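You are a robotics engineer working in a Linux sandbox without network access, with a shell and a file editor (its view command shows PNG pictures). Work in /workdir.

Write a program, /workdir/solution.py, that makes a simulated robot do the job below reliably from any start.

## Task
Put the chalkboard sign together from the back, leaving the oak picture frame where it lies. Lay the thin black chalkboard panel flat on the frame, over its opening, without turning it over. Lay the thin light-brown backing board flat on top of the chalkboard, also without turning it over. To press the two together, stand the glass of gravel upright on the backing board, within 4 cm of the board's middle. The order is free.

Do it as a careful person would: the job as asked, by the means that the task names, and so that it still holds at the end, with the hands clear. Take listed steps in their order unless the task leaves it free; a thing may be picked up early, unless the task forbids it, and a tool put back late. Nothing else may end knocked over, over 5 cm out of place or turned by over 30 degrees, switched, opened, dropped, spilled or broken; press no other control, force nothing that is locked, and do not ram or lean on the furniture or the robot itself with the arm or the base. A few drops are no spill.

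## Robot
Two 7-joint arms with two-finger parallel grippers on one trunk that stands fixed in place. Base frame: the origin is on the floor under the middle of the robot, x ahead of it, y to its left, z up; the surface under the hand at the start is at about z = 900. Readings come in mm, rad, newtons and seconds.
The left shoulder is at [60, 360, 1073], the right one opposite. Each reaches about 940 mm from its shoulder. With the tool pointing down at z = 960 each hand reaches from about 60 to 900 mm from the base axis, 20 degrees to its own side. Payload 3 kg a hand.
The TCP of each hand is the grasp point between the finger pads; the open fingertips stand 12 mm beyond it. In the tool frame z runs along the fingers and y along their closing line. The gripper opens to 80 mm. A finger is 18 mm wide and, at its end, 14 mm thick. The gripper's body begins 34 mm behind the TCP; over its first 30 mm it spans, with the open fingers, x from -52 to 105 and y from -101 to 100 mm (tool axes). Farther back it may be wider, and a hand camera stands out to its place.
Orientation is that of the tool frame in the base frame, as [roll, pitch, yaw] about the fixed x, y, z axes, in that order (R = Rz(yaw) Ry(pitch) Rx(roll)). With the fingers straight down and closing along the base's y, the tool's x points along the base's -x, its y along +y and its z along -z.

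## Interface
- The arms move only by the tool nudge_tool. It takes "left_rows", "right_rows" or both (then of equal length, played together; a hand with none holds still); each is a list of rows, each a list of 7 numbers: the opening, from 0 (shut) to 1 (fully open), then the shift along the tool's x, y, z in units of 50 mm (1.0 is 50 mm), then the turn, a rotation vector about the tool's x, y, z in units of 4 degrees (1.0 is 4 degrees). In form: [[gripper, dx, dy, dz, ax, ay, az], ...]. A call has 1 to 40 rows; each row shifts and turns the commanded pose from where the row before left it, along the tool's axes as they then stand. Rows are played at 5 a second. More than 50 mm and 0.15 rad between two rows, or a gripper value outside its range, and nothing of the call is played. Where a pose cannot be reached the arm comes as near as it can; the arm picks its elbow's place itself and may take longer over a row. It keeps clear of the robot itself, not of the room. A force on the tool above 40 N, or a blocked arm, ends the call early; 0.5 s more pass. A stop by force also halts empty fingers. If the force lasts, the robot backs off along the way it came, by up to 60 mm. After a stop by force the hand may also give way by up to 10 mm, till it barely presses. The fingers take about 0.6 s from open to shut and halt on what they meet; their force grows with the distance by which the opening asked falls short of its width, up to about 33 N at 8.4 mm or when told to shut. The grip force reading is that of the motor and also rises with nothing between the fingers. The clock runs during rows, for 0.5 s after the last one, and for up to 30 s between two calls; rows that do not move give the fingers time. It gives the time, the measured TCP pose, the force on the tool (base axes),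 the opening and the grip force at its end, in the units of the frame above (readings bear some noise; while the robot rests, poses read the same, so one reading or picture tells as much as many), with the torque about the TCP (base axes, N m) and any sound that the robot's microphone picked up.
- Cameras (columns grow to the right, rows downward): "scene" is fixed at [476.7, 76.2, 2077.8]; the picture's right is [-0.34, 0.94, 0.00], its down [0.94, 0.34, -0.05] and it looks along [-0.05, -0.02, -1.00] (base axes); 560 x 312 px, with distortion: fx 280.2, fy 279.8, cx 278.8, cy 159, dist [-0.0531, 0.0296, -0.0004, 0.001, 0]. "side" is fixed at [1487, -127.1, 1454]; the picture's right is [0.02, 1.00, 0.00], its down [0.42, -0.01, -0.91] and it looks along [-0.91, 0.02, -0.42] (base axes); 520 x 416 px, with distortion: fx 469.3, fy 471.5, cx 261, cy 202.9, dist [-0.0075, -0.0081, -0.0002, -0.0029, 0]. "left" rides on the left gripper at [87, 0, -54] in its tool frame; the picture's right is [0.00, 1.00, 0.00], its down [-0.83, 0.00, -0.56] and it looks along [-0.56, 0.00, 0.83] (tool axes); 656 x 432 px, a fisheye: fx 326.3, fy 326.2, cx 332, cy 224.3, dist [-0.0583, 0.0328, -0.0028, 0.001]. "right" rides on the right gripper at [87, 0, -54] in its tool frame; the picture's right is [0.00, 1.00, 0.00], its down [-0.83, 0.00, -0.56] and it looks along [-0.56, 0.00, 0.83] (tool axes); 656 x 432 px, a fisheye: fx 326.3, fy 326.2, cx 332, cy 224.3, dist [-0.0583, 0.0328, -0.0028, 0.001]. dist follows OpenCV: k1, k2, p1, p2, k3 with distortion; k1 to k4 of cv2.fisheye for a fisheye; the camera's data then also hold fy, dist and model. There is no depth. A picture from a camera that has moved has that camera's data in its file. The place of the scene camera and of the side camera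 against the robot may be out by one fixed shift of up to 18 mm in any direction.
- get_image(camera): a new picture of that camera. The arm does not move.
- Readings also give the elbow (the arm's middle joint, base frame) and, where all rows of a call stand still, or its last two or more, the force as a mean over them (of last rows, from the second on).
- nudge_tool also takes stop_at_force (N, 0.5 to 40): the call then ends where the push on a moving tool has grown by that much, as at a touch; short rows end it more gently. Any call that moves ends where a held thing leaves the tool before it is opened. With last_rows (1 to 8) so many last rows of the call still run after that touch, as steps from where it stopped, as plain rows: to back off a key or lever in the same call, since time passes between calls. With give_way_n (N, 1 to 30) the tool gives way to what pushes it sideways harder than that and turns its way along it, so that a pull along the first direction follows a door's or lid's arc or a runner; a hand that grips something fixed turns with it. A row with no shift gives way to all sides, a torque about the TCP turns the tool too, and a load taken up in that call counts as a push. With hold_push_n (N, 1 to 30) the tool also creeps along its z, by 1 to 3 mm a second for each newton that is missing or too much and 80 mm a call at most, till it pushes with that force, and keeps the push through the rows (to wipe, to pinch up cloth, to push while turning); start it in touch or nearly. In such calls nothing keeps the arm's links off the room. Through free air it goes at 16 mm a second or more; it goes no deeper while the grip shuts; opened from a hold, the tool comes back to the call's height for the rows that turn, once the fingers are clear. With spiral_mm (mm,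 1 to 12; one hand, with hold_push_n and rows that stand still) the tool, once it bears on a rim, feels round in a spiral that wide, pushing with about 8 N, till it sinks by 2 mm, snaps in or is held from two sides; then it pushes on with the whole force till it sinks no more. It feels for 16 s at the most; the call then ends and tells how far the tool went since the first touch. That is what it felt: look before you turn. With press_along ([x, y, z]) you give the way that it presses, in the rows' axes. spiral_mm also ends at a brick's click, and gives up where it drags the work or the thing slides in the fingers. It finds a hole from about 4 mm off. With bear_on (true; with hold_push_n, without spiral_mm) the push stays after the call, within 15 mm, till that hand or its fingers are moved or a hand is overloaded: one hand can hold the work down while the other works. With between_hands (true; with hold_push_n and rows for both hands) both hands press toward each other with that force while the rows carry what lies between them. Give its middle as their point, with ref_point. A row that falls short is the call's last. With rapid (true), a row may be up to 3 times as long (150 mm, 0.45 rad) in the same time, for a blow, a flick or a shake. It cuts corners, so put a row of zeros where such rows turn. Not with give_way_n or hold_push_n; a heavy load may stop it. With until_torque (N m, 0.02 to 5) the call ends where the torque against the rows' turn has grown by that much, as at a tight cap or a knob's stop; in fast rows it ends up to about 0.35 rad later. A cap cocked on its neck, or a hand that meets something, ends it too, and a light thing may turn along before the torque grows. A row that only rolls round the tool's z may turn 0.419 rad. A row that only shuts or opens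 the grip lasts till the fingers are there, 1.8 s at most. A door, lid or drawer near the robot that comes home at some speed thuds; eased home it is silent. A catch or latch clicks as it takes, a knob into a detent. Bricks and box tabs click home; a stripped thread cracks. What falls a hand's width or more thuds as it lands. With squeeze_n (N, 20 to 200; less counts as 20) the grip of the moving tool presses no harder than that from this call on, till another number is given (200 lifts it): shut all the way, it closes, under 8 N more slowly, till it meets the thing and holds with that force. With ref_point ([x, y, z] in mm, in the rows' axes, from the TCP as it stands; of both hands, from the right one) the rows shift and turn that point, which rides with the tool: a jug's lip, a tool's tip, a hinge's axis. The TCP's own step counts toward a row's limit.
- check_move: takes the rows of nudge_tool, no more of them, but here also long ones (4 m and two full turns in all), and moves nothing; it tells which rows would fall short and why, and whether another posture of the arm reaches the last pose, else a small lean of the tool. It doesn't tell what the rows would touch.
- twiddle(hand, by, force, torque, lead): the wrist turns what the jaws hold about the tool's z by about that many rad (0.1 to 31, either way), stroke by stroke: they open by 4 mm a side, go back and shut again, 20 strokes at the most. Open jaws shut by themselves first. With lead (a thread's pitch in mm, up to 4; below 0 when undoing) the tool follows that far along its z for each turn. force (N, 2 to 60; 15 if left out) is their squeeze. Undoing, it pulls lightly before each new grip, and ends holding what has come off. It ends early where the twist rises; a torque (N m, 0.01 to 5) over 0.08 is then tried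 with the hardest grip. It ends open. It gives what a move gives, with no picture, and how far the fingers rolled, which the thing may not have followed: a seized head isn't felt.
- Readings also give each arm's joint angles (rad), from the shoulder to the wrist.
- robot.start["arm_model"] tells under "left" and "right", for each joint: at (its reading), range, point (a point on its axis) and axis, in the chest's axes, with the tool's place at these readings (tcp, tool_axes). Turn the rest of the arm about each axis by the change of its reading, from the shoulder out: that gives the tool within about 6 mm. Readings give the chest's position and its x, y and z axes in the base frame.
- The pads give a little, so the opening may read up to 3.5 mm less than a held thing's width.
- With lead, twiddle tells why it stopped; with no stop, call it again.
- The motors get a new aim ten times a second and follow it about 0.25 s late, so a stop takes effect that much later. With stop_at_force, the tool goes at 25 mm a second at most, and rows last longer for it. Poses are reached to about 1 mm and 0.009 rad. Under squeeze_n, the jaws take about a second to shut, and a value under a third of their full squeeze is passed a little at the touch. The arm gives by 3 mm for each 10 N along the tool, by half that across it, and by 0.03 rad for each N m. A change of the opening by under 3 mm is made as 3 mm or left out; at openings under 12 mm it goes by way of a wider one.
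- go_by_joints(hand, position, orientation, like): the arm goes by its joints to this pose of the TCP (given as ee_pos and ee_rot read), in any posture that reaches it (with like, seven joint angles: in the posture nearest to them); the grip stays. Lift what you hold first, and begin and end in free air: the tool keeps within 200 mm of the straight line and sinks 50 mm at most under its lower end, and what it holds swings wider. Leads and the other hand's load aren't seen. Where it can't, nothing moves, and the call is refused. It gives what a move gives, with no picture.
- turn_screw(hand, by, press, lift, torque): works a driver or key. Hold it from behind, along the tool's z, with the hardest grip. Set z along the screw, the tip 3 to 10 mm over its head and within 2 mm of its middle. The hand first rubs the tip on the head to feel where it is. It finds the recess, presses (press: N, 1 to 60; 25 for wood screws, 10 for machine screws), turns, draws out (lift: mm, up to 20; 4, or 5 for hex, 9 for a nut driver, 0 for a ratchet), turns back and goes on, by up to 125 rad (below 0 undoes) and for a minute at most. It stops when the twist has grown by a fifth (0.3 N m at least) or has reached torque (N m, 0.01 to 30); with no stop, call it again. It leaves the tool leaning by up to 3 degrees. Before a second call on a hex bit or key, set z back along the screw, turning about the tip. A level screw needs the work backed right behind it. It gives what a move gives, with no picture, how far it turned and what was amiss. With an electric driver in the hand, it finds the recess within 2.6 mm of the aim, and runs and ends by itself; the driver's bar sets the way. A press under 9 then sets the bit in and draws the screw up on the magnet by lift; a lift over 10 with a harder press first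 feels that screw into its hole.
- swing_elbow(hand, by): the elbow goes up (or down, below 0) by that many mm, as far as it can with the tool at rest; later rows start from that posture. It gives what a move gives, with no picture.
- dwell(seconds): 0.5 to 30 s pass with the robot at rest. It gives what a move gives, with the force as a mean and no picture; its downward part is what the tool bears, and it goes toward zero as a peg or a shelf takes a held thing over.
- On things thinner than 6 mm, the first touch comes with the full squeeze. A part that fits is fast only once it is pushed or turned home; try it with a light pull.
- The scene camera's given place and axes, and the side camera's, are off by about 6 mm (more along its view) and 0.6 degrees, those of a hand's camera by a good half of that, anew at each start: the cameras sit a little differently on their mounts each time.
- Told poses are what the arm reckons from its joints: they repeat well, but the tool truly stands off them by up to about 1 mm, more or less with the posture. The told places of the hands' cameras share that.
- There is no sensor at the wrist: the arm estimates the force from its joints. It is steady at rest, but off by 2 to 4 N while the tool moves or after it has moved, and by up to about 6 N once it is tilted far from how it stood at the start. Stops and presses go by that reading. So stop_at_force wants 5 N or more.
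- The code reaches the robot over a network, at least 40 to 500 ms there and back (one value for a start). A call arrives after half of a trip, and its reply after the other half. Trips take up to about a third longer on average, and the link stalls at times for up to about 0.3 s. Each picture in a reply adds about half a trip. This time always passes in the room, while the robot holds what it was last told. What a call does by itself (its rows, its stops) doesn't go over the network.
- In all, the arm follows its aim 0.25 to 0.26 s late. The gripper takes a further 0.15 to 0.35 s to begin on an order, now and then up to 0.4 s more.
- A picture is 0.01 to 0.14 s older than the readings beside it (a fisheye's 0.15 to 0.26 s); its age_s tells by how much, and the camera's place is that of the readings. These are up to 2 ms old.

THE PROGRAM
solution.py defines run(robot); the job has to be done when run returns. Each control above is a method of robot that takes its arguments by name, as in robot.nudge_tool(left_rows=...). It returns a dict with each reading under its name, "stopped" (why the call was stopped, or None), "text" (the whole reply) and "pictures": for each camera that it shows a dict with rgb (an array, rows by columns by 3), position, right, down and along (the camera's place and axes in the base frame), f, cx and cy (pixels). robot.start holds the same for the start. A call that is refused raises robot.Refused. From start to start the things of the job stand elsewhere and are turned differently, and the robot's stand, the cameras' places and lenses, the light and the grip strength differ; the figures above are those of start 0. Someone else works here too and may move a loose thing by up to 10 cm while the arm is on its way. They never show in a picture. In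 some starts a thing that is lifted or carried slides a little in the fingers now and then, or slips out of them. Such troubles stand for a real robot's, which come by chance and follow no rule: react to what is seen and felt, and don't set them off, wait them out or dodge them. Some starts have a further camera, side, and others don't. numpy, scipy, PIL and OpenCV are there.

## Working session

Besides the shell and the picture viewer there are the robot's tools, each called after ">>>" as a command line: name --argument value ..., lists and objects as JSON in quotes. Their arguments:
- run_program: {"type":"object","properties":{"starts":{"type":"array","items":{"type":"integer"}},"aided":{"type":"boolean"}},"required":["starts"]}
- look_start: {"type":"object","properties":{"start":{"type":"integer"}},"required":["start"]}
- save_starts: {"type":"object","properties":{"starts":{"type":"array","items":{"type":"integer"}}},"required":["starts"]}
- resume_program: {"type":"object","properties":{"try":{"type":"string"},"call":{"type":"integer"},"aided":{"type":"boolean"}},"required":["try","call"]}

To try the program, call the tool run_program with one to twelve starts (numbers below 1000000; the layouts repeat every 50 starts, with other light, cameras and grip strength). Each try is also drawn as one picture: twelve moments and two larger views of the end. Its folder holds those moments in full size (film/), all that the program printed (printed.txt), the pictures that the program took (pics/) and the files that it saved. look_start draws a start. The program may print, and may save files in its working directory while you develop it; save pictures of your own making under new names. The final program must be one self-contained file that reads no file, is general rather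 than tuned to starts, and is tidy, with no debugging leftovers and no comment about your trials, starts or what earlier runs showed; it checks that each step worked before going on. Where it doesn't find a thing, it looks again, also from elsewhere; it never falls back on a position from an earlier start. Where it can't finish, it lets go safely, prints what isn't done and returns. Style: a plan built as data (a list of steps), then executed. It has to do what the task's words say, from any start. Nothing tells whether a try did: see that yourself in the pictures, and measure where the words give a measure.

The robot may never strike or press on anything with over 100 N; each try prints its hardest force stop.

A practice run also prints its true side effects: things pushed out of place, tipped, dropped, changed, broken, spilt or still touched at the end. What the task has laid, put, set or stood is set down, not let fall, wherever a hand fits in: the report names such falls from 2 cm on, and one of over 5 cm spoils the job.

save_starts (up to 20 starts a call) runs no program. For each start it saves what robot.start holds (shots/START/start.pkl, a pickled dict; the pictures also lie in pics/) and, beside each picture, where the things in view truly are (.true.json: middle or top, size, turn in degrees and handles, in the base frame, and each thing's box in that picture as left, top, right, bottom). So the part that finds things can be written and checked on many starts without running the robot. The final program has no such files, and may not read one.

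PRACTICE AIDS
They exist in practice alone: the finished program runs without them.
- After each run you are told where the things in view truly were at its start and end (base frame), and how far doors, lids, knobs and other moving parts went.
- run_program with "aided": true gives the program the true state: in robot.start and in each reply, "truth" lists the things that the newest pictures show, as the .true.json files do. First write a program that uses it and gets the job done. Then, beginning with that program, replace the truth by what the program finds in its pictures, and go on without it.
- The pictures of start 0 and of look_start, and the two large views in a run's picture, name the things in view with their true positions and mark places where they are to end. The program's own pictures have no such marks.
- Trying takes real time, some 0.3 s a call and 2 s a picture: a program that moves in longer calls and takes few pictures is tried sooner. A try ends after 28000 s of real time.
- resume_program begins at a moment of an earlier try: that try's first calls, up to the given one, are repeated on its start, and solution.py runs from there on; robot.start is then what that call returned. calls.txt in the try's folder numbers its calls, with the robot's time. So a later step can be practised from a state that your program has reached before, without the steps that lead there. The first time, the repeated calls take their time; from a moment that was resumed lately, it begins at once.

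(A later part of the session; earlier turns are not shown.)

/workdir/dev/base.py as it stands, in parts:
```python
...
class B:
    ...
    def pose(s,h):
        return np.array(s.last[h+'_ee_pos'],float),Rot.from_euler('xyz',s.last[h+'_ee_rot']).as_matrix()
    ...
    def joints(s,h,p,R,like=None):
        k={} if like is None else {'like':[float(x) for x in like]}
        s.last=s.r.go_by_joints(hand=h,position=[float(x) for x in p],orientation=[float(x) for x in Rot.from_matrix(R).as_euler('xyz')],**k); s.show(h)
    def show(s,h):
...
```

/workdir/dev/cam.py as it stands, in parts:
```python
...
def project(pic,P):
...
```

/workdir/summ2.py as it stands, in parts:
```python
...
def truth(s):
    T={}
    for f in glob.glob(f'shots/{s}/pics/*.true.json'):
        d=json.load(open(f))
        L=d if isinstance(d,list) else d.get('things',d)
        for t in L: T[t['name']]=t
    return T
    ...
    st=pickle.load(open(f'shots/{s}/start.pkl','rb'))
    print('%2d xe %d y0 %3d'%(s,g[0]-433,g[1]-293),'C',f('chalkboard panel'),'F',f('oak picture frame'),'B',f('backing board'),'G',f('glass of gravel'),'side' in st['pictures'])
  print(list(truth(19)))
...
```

View /workdir/v/a.png

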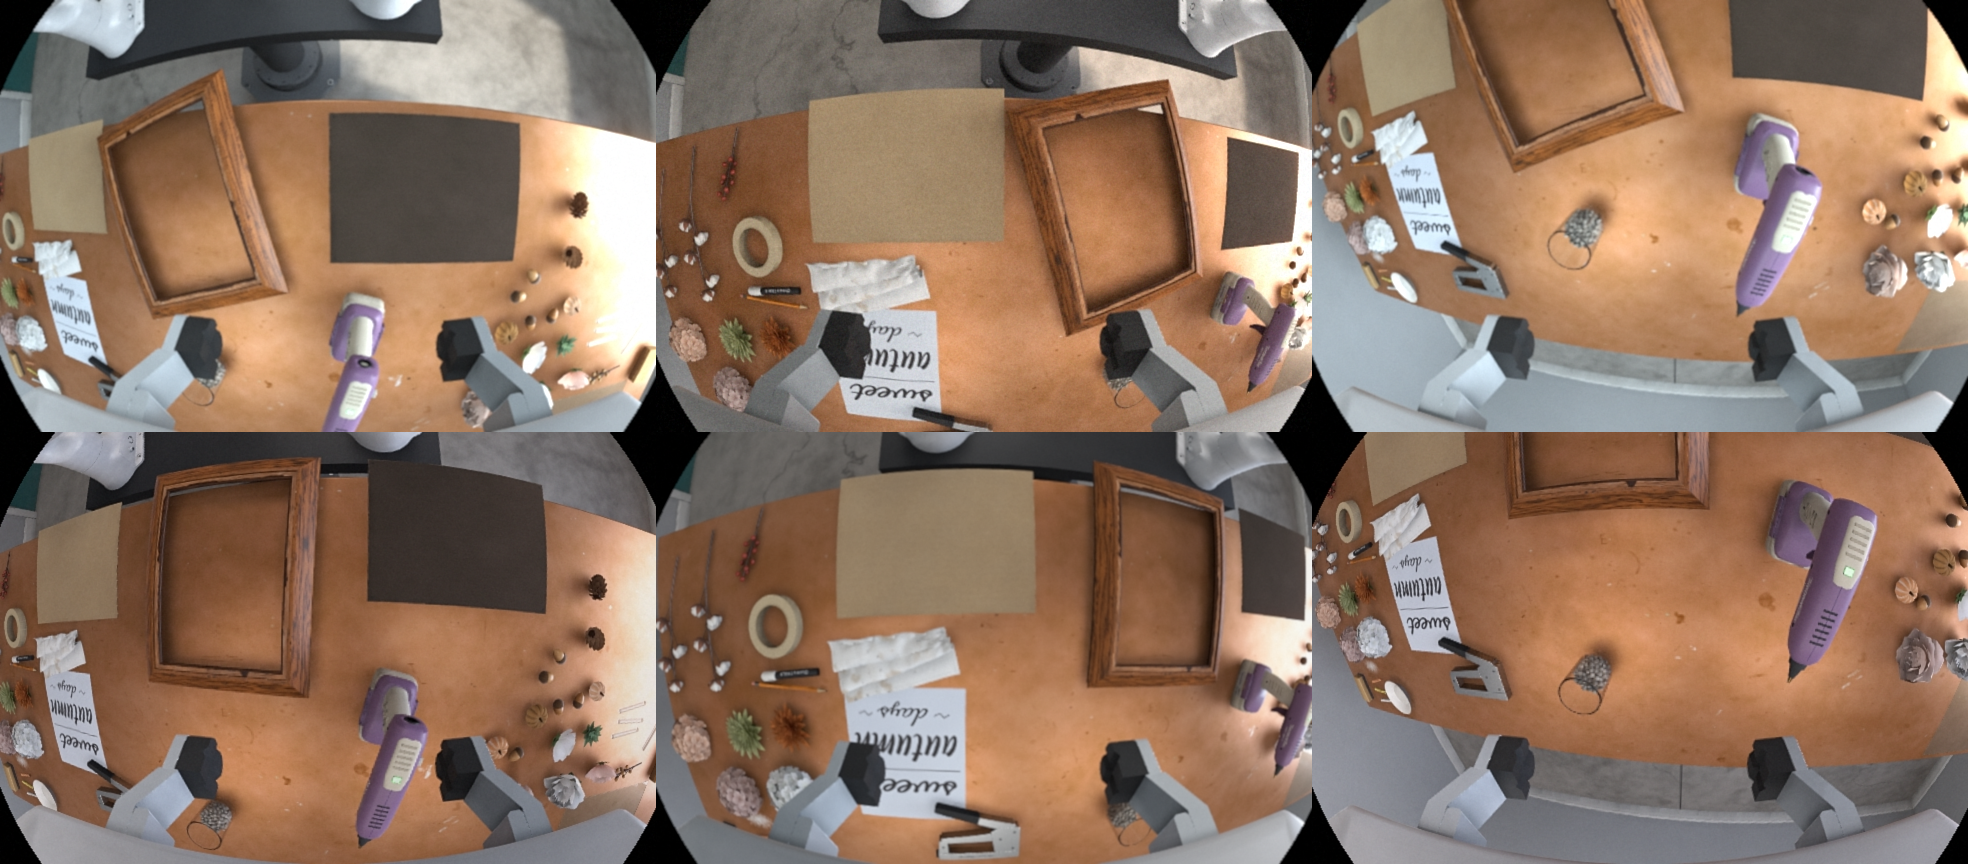

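```bash
cd /workdir; python3 -c "import matplotlib; print(matplotlib.__version__)"; cat > dev/prof.py <<'E'
import pickle,numpy as np,cv2,sys
sys.path.insert(0,'dev'); from cam import *
rows=[]
for s in (0,5,8,15,20,29):
  p,t=pickle.load(open(f'runs/008_start{s}/R1.pkl','rb'))
  T=pickle.load(open(f'runs/008_start{s}/truth.pkl','rb'))
  f=[x for x in T if x['name']=='oak picture frame'][0]
  c=np.array(f['centre']); a=np.radians(f['yaw']); cells=[]
  ns=[(np.array([np.cos(a+k*np.pi/2),np.sin(a+k*np.pi/2),0]),k) for k in range(4)]
  ns.sort(key=lambda n:round(np.arctan2(n[0][1],n[0][0])/(np.pi/2))%4)
  for n,k in ns:
    h,w=((159.5,202),(202,159.5))[k%2]; tt=np.cross([0,0,1],n)
    face=(np.array(p['position'])-c)@n>h
    z=900 if face else 921
    o=np.arange(-50,25,.25); al=np.arange(-w+50,w-50,2.)
    P=c*[1,1,0]+[0,0,z]+n*(h+o[None,:,None])+tt*al[:,None,None]
    u,v,ok=project(p,P); im=cv2.remap(p['rgb'],u.astype('f4'),v.astype('f4'),cv2.INTER_CUBIC)
    L=np.log(im+6.); m=np.median(L,0)
    cell=np.zeros((190,304,3),np.uint8); cell[:60,:300]=cv2.resize(im,(300,60),interpolation=cv2.INTER_AREA)[...,::-1]
    for y,col in (((m[:,1]-3.2)*60,(255,255,255)),((m[:,0]-m[:,1])*150,(0,0,255)),((m[:,1]-m[:,2])*150,(255,128,0))):
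        cv2.polylines(cell,[np.stack([np.arange(300),188-y],1).astype('i4')],False,col)
    cv2.line(cell,(200,55),(200,190),(0,255,0)); cv2.putText(cell,f'{s} z{z}',(2,75),0,.4,(0,255,255))
    cells.append(cell)
  rows.append(np.hstack(cells))
cv2.imwrite('v/a.png',np.vstack(rows))
E
python3 dev/prof.py
```

```text
Traceback (most recent call last):
  File "<string>", line 1, in <module>
    import matplotlib; print(matplotlib.__version__)
    ^^^^^^^^^^^^^^^^^
ModuleNotFoundError: No module named 'matplotlib'
```

View /workdir/v/a.png

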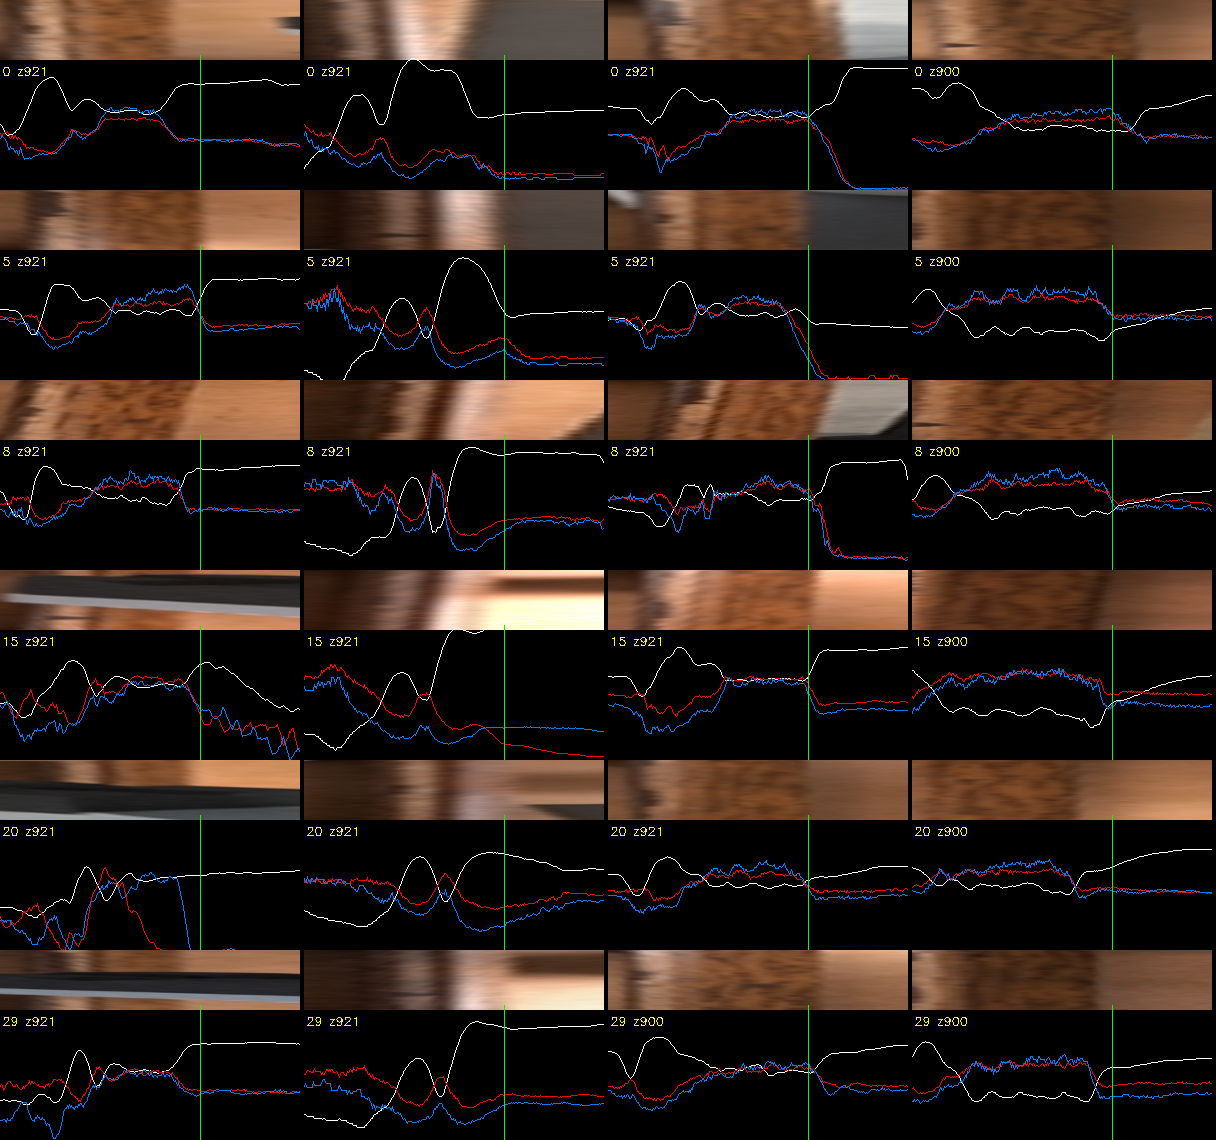

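```bash
mkdir -p /workdir/src; cd /workdir; cat > src/a_head.py <<'E'
"""Puts a chalkboard sign together: chalkboard into the frame, backing board on it, glass on top.

Each panel is slid over the table's near edge with the fingertips, turned so that a level hand can
take it by its faces, carried over, lowered far edge first and nudged home in the frame's rebate.
Lengths are in mm and angles in radians, in the robot's base frame.
"""
from dataclasses import dataclass, replace
from itertools import product

import cv2
import numpy as np
from scipy.ndimage import gaussian_filter1d, map_coordinates
from scipy.spatial.transform import Rotation

TABLE_Z = 900.0
PANEL_HALF = (124.5, 167.0)
PANEL_THICK = 2.0
FRAME_HALF = (159.5, 202.0)
FRAME_SHOULDER_Z = 921.0        # top of the frame's outer wall
LEDGE_Z = 937.0                 # floor of the rebate that takes the panels
FRAME_TOP_Z = 942.0
GLASS_RADIUS = 36.5
GLASS_HEIGHT = 100.0
FINGERTIP = 12.0                # from the TCP to the fingertips
OPENING = 80.0

SIDE = {'left': 1, 'right': -1}
OTHER = {'left': 'right', 'right': 'left'}
UP = np.array([0.0, 0.0, 1.0])
rad = np.radians


class Setback(Exception):
    """A step did not work out; the text tells what was seen or felt."""


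# ---------------------------------------------------------------- geometry

def unit(vector):
    return np.asarray(vector, float) / np.linalg.norm(vector)


def turn(axis, angle):
    return Rotation.from_rotvec(unit(axis) * angle).as_matrix()


def heading(angle):
    return np.array([np.cos(angle), np.sin(angle), 0.0])


def bearing(vector):
    return float(np.arctan2(vector[1], vector[0]))


def wrap(angle, period=2 * np.pi):
    return (angle + period / 2) % period - period / 2


def at_height(point, z):
    return np.array([point[0], point[1], z], float)


def axes_from(z, y):
    z = unit(z)
    y = unit(y - z * np.dot(y, z))
    return np.column_stack([np.cross(y, z), y, z])


@dataclass
class Pose:
    p: np.ndarray
    R: np.ndarray

    def __matmul__(self, other):
        return Pose(self.p + self.R @ other.p, self.R @ other.R)

    def inverse(self):
        return Pose(-self.R.T @ self.p, self.R.T)

    def place(self, points):
        return self.p + np.asarray(points) @ self.R.T

    def shifted(self, shift):
        return Pose(self.p + shift, self.R)

    def backed(self, distance):
        return self.shifted(-distance * self.R[:, 2])

    def raised_to(self, z):
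        return Pose(at_height(self.p, z), self.R)

    def turned(self, point, axis, angle):
        R = turn(axis, angle)
        return Pose(point + R @ (self.p - point), R @ self.R)

    @property
    def yaw(self):
        return bearing(self.R[:, 0])


def flat(x, y, z, yaw):
    return Pose(np.array([x, y, z], float), turn(UP, yaw))


def steps_between(start, way, step, angle):
    """The way cut into poses at most `step` and `angle` apart."""
    poses = []
    for goal in way:
        spin = Rotation.from_matrix(start.R.T @ goal.R).as_rotvec()
        count = int(max(np.linalg.norm(goal.p - start.p) / step, np.linalg.norm(spin) / angle)) + 1
        shares = np.arange(1, count + 1) / count
        turns = Rotation.from_rotvec(np.outer(shares, spin)).as_matrix()
        poses += [Pose(start.p + s * (goal.p - start.p), start.R @ R) for s, R in zip(shares, turns)]
        start = goal
    return poses


def sides_of(pose, half):
    """Outward normal, direction, distance from the middle and half length of a rectangle's sides."""
    x, y = pose.R[:, 0], pose.R[:, 1]
    return [(x, y, half[0], half[1]), (y, -x, half[1], half[0]),
            (-x, -y, half[0], half[1]), (-y, x, half[1], half[0])]


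@dataclass
class Block:
    """An upright box that reaches down to the floor; its pose is the middle of its top."""
    name: str
    top: Pose
    half: tuple
    rounding: float = 0.0

    def distance(self, points):
        local = (points - self.top.p) @ self.top.R
        over = np.concatenate([np.abs(local[..., :2]) - self.half, local[..., 2:]], -1)
        return np.linalg.norm(over.clip(0), axis=-1) + over.max(-1).clip(None, 0) - self.rounding

E
cat > src/b_vision.py <<'E'

# ---------------------------------------------------------------- seeing

# Colours are (log green, log red/green, log green/blue): middle and spread.
TABLE_COLOUR = np.array([4.65, 0.39, 0.38])
COLOURS = {
    'chalkboard': ((4.35, 0.13, 0.08), (0.75, 0.12, 0.10)),
    'backing board': ((4.90, 0.14, 0.22), (0.75, 0.11, 0.10)),
    'gravel': ((4.70, 0.06, 0.07), (1.10, 0.14, 0.14)),
}
EDGE_WEIGHTS = np.array([1.0, 2.0, 2.0])


def likeness(colour, name):
    middle, spread = COLOURS[name]
    return np.exp(-0.5 * (((colour - middle) / spread) ** 4).sum(-1))


def saturation(colour):
    return colour[..., 1] + colour[..., 2]


def ramp(values, low, high):
    return np.clip((values - low) / (high - low), 0, 1)


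def ground(x_range, y_range, z, step):
    x, y = np.meshgrid(np.arange(*x_range, step), np.arange(*y_range, step), indexing='ij')
    return np.stack([x, y, np.full(x.shape, z)], -1).astype(float)


class View:
    """A hand camera's picture that can be read at points of the room."""

    def __init__(self, picture, cast=0.0):
        self.picture = picture
        self.position = np.array(picture['position'], float)
        self.axes = np.column_stack([picture[name] for name in ('right', 'down', 'along')])
        red, green, blue = np.log(cv2.GaussianBlur(picture['rgb'].astype('f4'), (0, 0), 0.6) + 6).transpose(2, 0, 1)
        self.colour = (np.dstack([green, red - green, green - blue]) - cast).astype('f4')
        detail = np.abs(green - cv2.GaussianBlur(green, (0, 0), 2))
        self.grain = cv2.GaussianBlur(detail, (0, 0), 1.5)

    def read(self, points, layer=None):
        """The layer (the colour if none is given) at these points, and which of them are in sight."""
        picture = self.picture
        x, y, z = np.moveaxis((points - self.position) @ self.axes, -1, 0)
        radius = np.hypot(x, y) + 1e-9
        angle = np.arctan2(radius, z)
        scale = angle * np.polyval([*picture['dist'][::-1], 1], angle ** 2) / radius
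        u, v = picture['f'] * x * scale + picture['cx'], picture['fy'] * y * scale + picture['cy']
        on_fingers = (y * scale > 0.25) & (np.abs(x * scale) > 0.27) | (y * scale > 0.55)
        seen = (angle < 1.0) & (u > 1) & (u < self.colour.shape[1] - 2) & (v > 1) & ~on_fingers
        values = cv2.remap(self.colour if layer is None else layer, u.astype('f4'), v.astype('f4'),
                           cv2.INTER_CUBIC, borderMode=cv2.BORDER_REPLICATE)
        return values, seen

    def colour_cast(self):
        """How far this camera's table colour is from the usual one."""
        colour, seen = self.read(ground((420, 900), (-600, 600), TABLE_Z, 10))
        wood = colour[seen & (saturation(colour) > 0.45)]
        return np.median(wood, 0) - TABLE_COLOUR if len(wood) > 100 else np.zeros(3)


def match_rectangle(grid, evidence, half, bands):
    """The pose where the evidence best fits bands (from, to, weight) round a rectangle's outline."""
    step = grid[1, 0, 0] - grid[0, 0, 0]
    reach = int((np.hypot(*half) + 40) / step)
    x, y = np.mgrid[-reach:reach + 1, -reach:reach + 1] * step
    best, found = -np.inf, None
    for yaw in rad(np.arange(-90, 90, 3)):
        cos, sin = np.cos(yaw), np.sin(yaw)
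        outside = np.maximum(np.abs(x * cos + y * sin) - half[0], np.abs(y * cos - x * sin) - half[1])
        masks = [((outside > low) & (outside <= high), weight) for low, high, weight in bands]
        kernel = sum(mask * weight / mask.sum() for mask, weight in masks).astype('f4')
        score = cv2.filter2D(evidence.astype('f4'), -1, kernel, borderType=cv2.BORDER_CONSTANT)
        if score.max() > best:
            best, found = score.max(), flat(*grid[np.unravel_index(score.argmax(), score.shape)], yaw)
    return found


def fit_outline(view, pose, half, edge_strength, reach, drop=lambda normal, distance: 0):
    """Moves a rectangle within its plane onto the edges in the picture; None if they aren't there."""
    offsets = np.arange(-reach - 16, reach + 16.1, 0.5)
    strengths, slopes = [], []
    for normal, direction, distance, length in sides_of(pose, half):
        along = np.linspace(12 - length, length - 12, 120)
        points = (pose.p - UP * drop(normal, distance) + along[:, None, None] * direction
                  + (distance + offsets)[:, None] * normal)
        colour, seen = view.read(points)
        colour, seen = colour.reshape(30, 4, -1, 3).mean(1), seen.reshape(30, 4, -1).all(1)
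        strengths.append(edge_strength(colour) * seen)
        slopes += [[*(normal @ pose.R)[:2], -a, distance / 100] for a in along.reshape(30, 4).mean(1)]
    strength, slopes = np.concatenate(strengths), np.array(slopes)
    rows = np.arange(len(slopes))

    def strength_at(shifts, source):
        return map_coordinates(source, np.broadcast_arrays(rows[:, None], (shifts - offsets[0]) * 2), order=1)

    votes = gaussian_filter1d(np.minimum(strength, 1), 3, axis=1)
    shifts, best, fit = np.arange(-reach, reach + 0.1), -1, None
    for yaw in np.linspace(-1, 1, 2 * reach + 1) * reach / 220:
        vote = strength_at(slopes[:, :2].sum(1)[:, None] * shifts + slopes[:, 2:3] * yaw, votes)
        along_x, along_y = (np.abs(slopes[:, k]) @ vote for k in (0, 1))
        if along_x.max() + along_y.max() > best:
            best = along_x.max() + along_y.max()
            fit = np.array([shifts[along_x.argmax()], shifts[along_y.argmax()], yaw, 0])
    for window in (4, 3, 2):
        tried = (slopes @ fit)[:, None] + np.arange(-window, window + 0.01, 0.1)
        values = strength_at(tried, strength)
        peak = values.argmax(1)
        edge = tried[rows, peak]
        weight = np.minimum(values.max(1), 1) * (peak > 0) * (peak < values.shape[1] - 1)
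        for _ in range(4):
            trust = weight / (1 + ((edge - slopes @ fit) / (0.4 * window)) ** 2)
            normal_matrix = slopes.T @ (slopes * trust[:, None]) + np.diag([0.01, 0.01, 100, 4])
            fit = np.linalg.solve(normal_matrix, slopes.T @ (trust * edge))
    support = ((weight > 0.4) & (np.abs(edge - slopes @ fit) < 1.5)).reshape(4, 30).mean(1)
    if DEBUG: DEBUG.append((support.round(2), fit.round(3)))
    if support.mean() < 0.33 or min(support[0::2].sum(), support[1::2].sum()) < 0.4:
        return None
    return pose @ flat(fit[0], fit[1], 0, fit[2])


def fit_panel(view, name, guess, reach=12):
    def edge_strength(colour):
        change = np.linalg.norm(gaussian_filter1d(colour, 2, axis=1, order=1) * EDGE_WEIGHTS, axis=-1)
        inside = np.roll(likeness(colour, name), 9, axis=1) * np.roll(ramp(change, 0.022, 0.008), 12, axis=1)
        return change / 0.025 * gaussian_filter1d(inside, 3, axis=1)

    return fit_outline(view, guess, PANEL_HALF, edge_strength, reach)


def fit_frame(view, guess, reach=12):
    def edge_strength(colour):
        change = gaussian_filter1d(colour, 2.5, axis=1, order=1)
        wood = np.roll(ramp(saturation(colour), 0.65, 0.9), 8, axis=1)
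        return (-saturation(change) + 0.3 * change[..., 0]).clip(0) / 0.022 * gaussian_filter1d(wood, 3, axis=1)

    def drop(normal, distance):
        wall_in_sight = (view.position - guess.p) @ normal > distance
        return FRAME_SHOULDER_Z - TABLE_Z if wall_in_sight else 0

    return fit_outline(view, guess.raised_to(FRAME_SHOULDER_Z), FRAME_HALF, edge_strength, reach, drop)


def find_panel(view, name, z):
    grid = ground((160, 960), (-900, 900), z, 5)
    colour, seen = view.read(grid)
    plain = ramp(view.read(grid, view.grain)[0], 0.08, 0.04)
    evidence = (likeness(colour, name) * plain - 0.4) * seen
    return fit_panel(view, name, match_rectangle(grid, evidence, PANEL_HALF, [(-200, -5, 1), (3, 25, -1)]))


def find_frame(view):
    grid = ground((160, 960), (-600, 600), 930, 5)
    colour, seen = view.read(grid)
    grain = view.read(grid, view.grain)[0]
    usual = np.median(grain[seen]) if seen.any() else 1
    evidence = (ramp(grain, usual, 3 * usual) * ramp(saturation(colour), 0.5, 0.8) - 0.2) * seen
    guess = match_rectangle(grid, evidence, FRAME_HALF, [(-42, -2, 1), (6, 30, -0.6), (-90, -65, -0.4)])
    return fit_frame(view, guess, 16)


def find_table_edge(view, frame):
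    """The x of the table's near edge, from where the wood begins beside the frame."""
    grid = ground((150, 560), (-900, 900), TABLE_Z, 2)
    colour, seen = view.read(grid)
    wood = cv2.erode(((saturation(colour) > 0.42) & seen).astype('u1'), np.ones((6, 1)), anchor=(0, 0))
    first, columns = wood.argmax(0), np.arange(grid.shape[1])
    starts = grid[first, columns]
    beside = Block('frame', frame, FRAME_HALF).distance(starts) > 45
    x = starts[(first > 4) & seen[first - 5, columns] & beside, 0]
    if len(x) < 60:
        return None
    return float(np.median(x[x < np.sort(x)[30] + 8]))

E
cat > dev/tv.py <<'E'
import pickle,sys,time,glob
src=open('src/a_head.py').read()+open('src/b_vision.py').read()
DEBUG=[0]
exec(src)
np.set_printoptions(precision=1,suppress=True,linewidth=200)
def err(p,t):
    if p is None: return '      None      '
    return '%5.1f %5.1f %4.1f'%(p.p[0]-t['centre'][0],p.p[1]-t['centre'][1],np.degrees(wrap(p.yaw-rad(t['yaw']),np.pi)))
def sup(): return ''.join(str(min(9,int(x*10))) for x in DEBUG[-1][0])+' s%4.1f'%DEBUG[-1][1][3]
for s in (0,1,5,6,8,15,16,20,21,23,26,29):
    T={t['name']:t for t in pickle.load(open(f'runs/008_start{s}/truth.pkl','rb'))}
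    for n in sys.argv[1:]:
        p,_=pickle.load(open(f'runs/008_start{s}/{n}.pkl','rb'))
        p1,_=pickle.load(open(f'runs/008_start{s}/{n[0]}1.pkl','rb'))
        cast=View(p1).colour_cast(); v=View(p,cast); t0=time.time()
        c=find_panel(v,'chalkboard',902); sc=sup(); b=find_panel(v,'backing board',902); sb=sup(); f=find_frame(v); sf=sup()
        e=find_table_edge(v,f) if f else None
        print('%2d'%s,n,'C',err(c,T['chalkboard panel']),sc,'|B',err(b,T['backing board']),sb,'|F',err(f,T['oak picture frame']),sf,'e',e,'%.1f'%(time.time()-t0))
E
python3 dev/tv.py L1 R1
```

```text
 0 L1 C   2.5   4.1  0.1 9999 s-0.5 |B  -0.8   2.0 -0.4 9999 s 0.0 |F  -1.3   9.2 -0.3 8099 s 1.2 e 366.0 0.5
 0 R1 C   3.6 -27.0 -0.2 1089 s 0.9 |B  -7.4  -7.7 -0.3 9999 s-0.4 |F  -7.4  -6.2 -0.3 9068 s-0.5 e 344.0 0.5
 1 L1 C  -4.1  -2.6  0.1 6988 s-1.4 |B  -2.9  -4.1 -0.0 9490 s-1.2 |F  -2.2   6.7  0.5 4098 s-1.3 e 304.0 0.5
 1 R1 C  -6.3 -11.9  0.1 7650 s-1.5 |B  -4.7  -4.9 -0.0 9999 s-0.2 |F  -4.0  -4.1 -0.3 9097 s-1.2 e 294.0 0.5
 5 L1 C  -4.1  -5.6 -0.3 9949 s-1.8 |B  -4.7  -4.3  0.0 9974 s-0.2 |F  -3.8   0.1  0.1 8269 s-1.3 e 260.0 0.5
 5 R1 C   1.1 -12.6  0.0 9562 s-1.0 |B   0.3  -3.7 -0.0 9999 s 0.1 |F   1.9  -0.9 -0.1 9098 s-1.2 e 252.0 0.5
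 6 L1 C   2.0   3.7  0.2 9999 s-1.1 |B   5.7  10.3  0.2 9885 s-1.3 |F   3.6  10.7  0.2 9079 s-1.2 e 264.0 0.5
 6 R1 C  -2.7   2.2 -0.2 8902 s-0.4 |B  -1.9   3.9  0.0 9999 s-0.9 |F  -1.3 -30.6 -0.1 9097 s-1.3 e 262.0 0.5
 8 L1 C  -4.3   2.0 -0.5 9999 s-0.8 |B  -4.5   0.2  0.0 9896 s 0.0 |F  -3.7   4.4  0.5 9388 s-0.7 e 298.0 0.5
 8 R1 C  -9.0   4.7  0.4 9909 s-0.5 |B   0.0  -2.7  0.7 9999 s-0.1 |F  -4.8 -26.4  1.1 9692 s-0.4 e 300.0 0.5
15 L1 C   0.3  -5.1  0.2 9999 s-1.5 |B   4.4  -8.9  0.3 9795 s 1.2 |F   3.8   0.7  1.0 1773 s-0.3 e 314.0 0.5
15 R1 C -47.3 -49.2 -89.7 6900 s 0.1 |B  -0.8  -3.1  0.2 9999 s-0.1 |F  -4.3 -37.2  0.7 8900 s-0.8 e 312.0 0.5
16 L1 C  -4.1  -5.1 -0.6 9900 s-0.0 |B  -2.1   8.9 -0.1 9691 s-1.6 |F   0.2  13.8 -0.1 7009 s-0.2 e 362.0 0.5
16 R1 C  -5.4  -1.9 -0.3 8990 s-1.9 |B  -4.8  -3.1  0.2 9999 s 0.3 |F  -5.3   0.4 -0.3 9308 s-0.5 e 344.0 0.5
20 L1 C  -3.4  -1.8  0.3 9999 s-0.3 |B  -0.2  -5.6  0.2 9997 s 0.1 |F  -0.1   2.3  0.2 7208 s 0.2 e 308.0 0.5
20 R1 C  -3.9  -4.3  0.2 9881 s-2.2 |B   1.2   5.1  0.2 9999 s-1.1 |F  -1.3 -25.2 -0.1 0259 s-1.1 e 304.0 0.5
21 L1 C   0.3  -3.9 -0.0 9999 s-1.9 |B  -3.2   4.8 -0.2 9997 s-1.2 |F  -1.1   6.8 -0.7 0769 s-1.7 e 266.0 0.5
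21 R1 C       None       0047 s 0.1 |B  -0.3   1.4  0.3 9999 s-1.0 |F  -5.9 -39.0 -0.1 0980 s-0.2 e 252.0 0.5
23 L1 C   1.8   0.1 -0.4 9999 s-1.0 |B  -0.4  -3.0  0.4 9750 s 0.3 |F   2.1   3.1  0.6 9703 s-0.8 e 266.0 0.5
23 R1 C  -2.1 -24.4 -0.3 9800 s 0.3 |B   4.1   1.6  0.6 9999 s-2.1 |F  -3.3  -1.2  0.5 9900 s-0.1 e 270.0 0.5
26 L1 C  -9.2  -0.6  0.4 9999 s-0.8 |B  -8.4  -4.5  0.0 9995 s 0.9 |F  -7.6   5.8  0.4 8207 s-0.7 e 252.0 0.5
26 R1 C       None       9350 s-1.1 |B  -7.2   1.5  0.0 9999 s 1.0 |F  -2.2 -30.0 -0.7 0049 s-0.1 e 250.0 0.5
29 L1 C  -2.2  -1.2 -0.3 9999 s 0.1 |B  -5.7   0.5 -0.1 9795 s-0.4 |F  -2.6   0.1  0.4 2068 s-0.2 e 308.0 0.5
29 R1 C  -4.0   2.7  0.1 9089 s-0.7 |B  -4.4   2.2  0.0 9999 s-0.2 |F  -5.0   2.9 -0.1 2099 s-0.9 e 308.0 0.5
```

```bash
cd /workdir; python3 dev/tv.py L3 | cut -c1-6,76-130; cat > dev/ikcmp.py <<'E'
import re,pickle,sys,ast,numpy as np
sys.path.insert(0,'dev'); from kin import *
np.set_printoptions(precision=2,suppress=True,linewidth=200)
st=pickle.load(open('shots/4/start.pkl','rb')); A=Arm(st,'left'); q=A.q0.copy()
for run in ('005','006'):
  for l in open(f'runs/{run}_start4/printed.txt'):
    m=re.match(r'left t .* p (\[.*?\]) r (\[.*?\]) F .* q (\[.*?\])',l)
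    if not m: continue
    p,r,qq=(np.array(ast.literal_eval(x)) for x in m.groups()); R=Rot.from_euler('xyz',r).as_matrix()
    p0,R0,_,_=A.fk(q); w=Rot.from_matrix(R0[0].T@R).as_rotvec()
    for s in np.linspace(0,1,20):
        q,ok=A.ik(p0[0]+s*(p-p0[0]),R0[0]@Rot.from_rotvec(s*w).as_matrix(),q,it=6)
    print(p,qq,q[0],A.fk(qq)[2][0,3].round(),A.fk(q)[2][0,3].round())
E
python3 dev/ikcmp.py
```

```text
 0 L3 4  -1.6 -0.3 9198 s-0.1 e None 0.5
 1 L3    4.7 -0.2 9097 s-1.4 e 306.0 0.5
 5 L3    4.0 -0.2 9057 s-0.9 e 486.0 0.5
 6 L3 0 -24.0  0.4 9694 s-0.6 e 268.0 0.5
 8 L3  -15.6  0.4 9990 s-0.7 e 300.0 0.5
15 L3    1.4  0.6 0059 s-0.8 e 536.0 0.5
16 L3    7.2 -0.7 7900 s-0.1 e None 0.5
20 L3    1.2 -0.1 8900 s-0.2 e 418.0 0.5
21 L3    0.2 -0.7 1899 s-1.7 e 262.0 0.5
23 L3 2  -0.0  0.4 7908 s-0.4 e 260.0 0.5
26 L3   10.3 -0.8 8900 s-0.0 e 488.0 0.5
29 L3    0.9  0.0 9039 s-0.3 e 542.0 0.5
[379.7 409.6 934.8] [ 0.08 -0.2  -0.21  2.63 -0.1   1.14 -0.06] [ 0.07 -0.2  -0.2   2.63 -0.1   1.14 -0.06] [  78.  376. 1399.] [  78.  375. 1399.]
[380.5 409.8 917.3] [ 0.08 -0.16 -0.21  2.65 -0.1   1.09 -0.06] [ 0.07 -0.16 -0.2   2.65 -0.09  1.09 -0.06] [  92.  375. 1398.] [  92.  374. 1398.]
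[332.5 433.8 917.2] [-0.03 -0.29 -0.28  2.78 -0.03  1.07  0.15] [-0.03 -0.29 -0.27  2.78 -0.03  1.07  0.15] [  45.  382. 1398.] [  44.  382. 1398.]
[ 391.9  435.  1113.8] [-0.01 -0.39 -0.22  2.32  0.    1.64  0.21] [-0.01 -0.39 -0.22  2.32  0.    1.64  0.21] [  13.  377. 1396.] [  13.  378. 1396.]
[173.8 671.3 901.1] [ 0.58 -0.86 -2.23  2.21  0.26  1.68 -0.87] [ 0.62 -0.83 -2.26  2.21  0.28  1.69 -0.9 ] [-132.  565. 1240.] [-122.  568. 1247.]
[200.6 631.5 903.2] [ 0.56 -0.8  -2.19  2.37  0.3   1.58 -0.91] [ 0.59 -0.77 -2.21  2.36  0.32  1.59 -0.94] [-124.  555. 1260.] [-115.  557. 1266.]
[200.5 631.6 903.1] [ 0.56 -0.8  -2.19  2.37  0.3   1.58 -0.91] [ 0.59 -0.77 -2.21  2.36  0.33  1.59 -0.94] [-124.  555. 1260.] [-115.  557. 1266.]
[122.  519.7 903. ] [ 0.04 -0.45 -2.17  2.8   0.37  1.5  -1.21] [ 0.11 -0.41 -2.23  2.8   0.4   1.52 -1.24] [-117.  435. 1337.] [-103.  444. 1343.]
[121.9 519.7 902.9] [ 0.05 -0.44 -2.18  2.8   0.38  1.5  -1.21] [ 0.11 -0.41 -2.23  2.8   0.4   1.52 -1.24] [-114.  437. 1338.] [-104.  444. 1343.]
[216.7 577.7 903. ] [ 0.53 -0.76 -2.13  2.51  0.3   1.51 -0.93] [ 0.58 -0.71 -2.17  2.51  0.33  1.52 -0.97] [-121.  546. 1271.] [-106.  549. 1281.]
[216.7 577.8 902.8] [ 0.53 -0.76 -2.13  2.52  0.3   1.51 -0.93] [ 0.57 -0.71 -2.17  2.51  0.34  1.52 -0.97] [-121.  546. 1271.] [-106.  549. 1281.]
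[217.1 576.6 933.4] [ 0.45 -0.68 -2.04  2.54  0.36  1.56 -0.93] [ 0.5  -0.62 -2.07  2.54  0.39  1.58 -0.97] [-111.  526. 1297.] [ -95.  528. 1306.]
[217.  576.7 933. ] [ 0.46 -0.69 -2.04  2.54  0.36  1.56 -0.93] [ 0.5  -0.63 -2.08  2.54  0.39  1.58 -0.98] [-113.  527. 1294.] [ -97.  529. 1304.]
[ 216.5  577.5 1033.1] [ 0.1  -0.47 -1.62  2.56  0.54  1.8  -0.89] [ 0.13 -0.35 -1.65  2.54  0.59  1.86 -0.97] [ -78.  457. 1353.] [ -42.  456. 1368.]
[ 410.7  159.4 1035. ] [ 0.89 -0.23 -0.9   2.75  1.49  1.42 -1.03] [ 0.62 -0.18 -0.64  2.75  1.51  1.48 -1.03] [  97.  417. 1392.] [  97.  394. 1396.]
[ 410.8  147.8 1042.2] [ 0.84 -0.42 -0.7   2.76  1.35  1.05 -0.8 ] [ 0.62 -0.36 -0.49  2.75  1.4   1.15 -0.82] [  52.  449. 1387.] [  48.  416. 1394.]
[ 409.4  148.6 1021.5] [ 0.86 -0.34 -0.74  2.76  1.38  1.11 -0.87] [ 0.63 -0.28 -0.52  2.75  1.42  1.19 -0.89] [  71.  433. 1391.] [  68.  405. 1396.]
[ 408.6  147.3 1020.6] [ 0.86 -0.34 -0.74  2.76  1.38  1.09 -0.88] [ 0.63 -0.29 -0.51  2.76  1.42  1.17 -0.89] [  70.  433. 1391.] [  66.  405. 1396.]
[ 411.3  143.6 1009.7] [ 0.83 -0.39 -0.57  2.76  1.24  0.84 -0.68] [ 0.63 -0.35 -0.38  2.75  1.29  0.92 -0.7 ] [  55.  432. 1391.] [  48.  406. 1396.]
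[409.2 139.3 991.9] [ 0.78 -0.37 -0.38  2.76  0.98  0.66 -0.38] [ 0.61 -0.35 -0.22  2.75  1.04  0.71 -0.42] [  50.  413. 1395.] [  43.  394. 1397.]
[410.  147.1 988.5] [ 0.77 -0.38 -0.39  2.77  0.96  0.66 -0.39] [ 0.6  -0.35 -0.22  2.76  1.03  0.71 -0.43] [  50.  414. 1395.] [  42.  394. 1397.]
[410.  153.4 986. ] [ 0.75 -0.38 -0.4   2.77  0.95  0.67 -0.39] [ 0.59 -0.35 -0.23  2.76  1.01  0.72 -0.43] [  49.  414. 1395.] [  42.  395. 1397.]
[409.3 167.7 990.4] [ 0.72 -0.41 -0.41  2.79  0.92  0.69 -0.39] [ 0.56 -0.39 -0.25  2.78  0.98  0.74 -0.43] [  39.  422. 1393.] [  33.  402. 1396.]
[ 481.2   -0.9 1199.5] [ 0.6  -0.03  0.11  1.77 -0.    1.4   0.71] [ 0.47 -0.03  0.24  1.77  0.    1.4   0.71] [ 116.  311. 1391.] [ 116.  310. 1391.]
```

```bash
cd /workdir; cat > dev/tf.py <<'E'
import pickle,sys,time,glob
DEBUG=[0]; exec(open('src/a_head.py').read()+open('src/b_vision.py').read())
rows=[]
for s,n in ((0,'L3'),(6,'L3'),(8,'L3'),(16,'L3'),(29,'L3')):
    T={t['name']:t for t in pickle.load(open(f'runs/008_start{s}/truth.pkl','rb'))}
    p,_=pickle.load(open(f'runs/008_start{s}/{n}.pkl','rb'))
    v=View(p,View(pickle.load(open(f'runs/008_start{s}/{n[0]}1.pkl','rb'))[0]).colour_cast())
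    c=T['oak picture frame']['centre']; g=ground((c[0]-260,c[0]+260),(c[1]-260,c[1]+260),925,1.6)
    col,seen=v.read(g); rgb=v.read(g,p['rgb'])[0][...,::-1]*seen[...,None]
    G=lambda a:np.dstack([(a.clip(0,1)*255).astype('u1')]*3)
    rows.append(np.vstack([rgb,G(ramp(saturation(col),0.4,1.3)),G(ramp(v.read(g,v.grain)[0],0,0.12))])); print(np.array(p['position']).round(),c)
cv2.imwrite('v/a.png',np.hstack(rows))
E
python3 dev/tf.py
```

```text
[ 532.   41. 1383.] [530.0, 0.0, 921.0]
[ 432.   39. 1382.] [430.0, 0.0, 921.0]
[ 444.   32. 1384.] [444.0, -8.0, 921.0]
[ 598.  219. 1380.] [534.0, -22.0, 921.0]
[ 600.  222. 1379.] [631.0, -13.0, 921.0]
```

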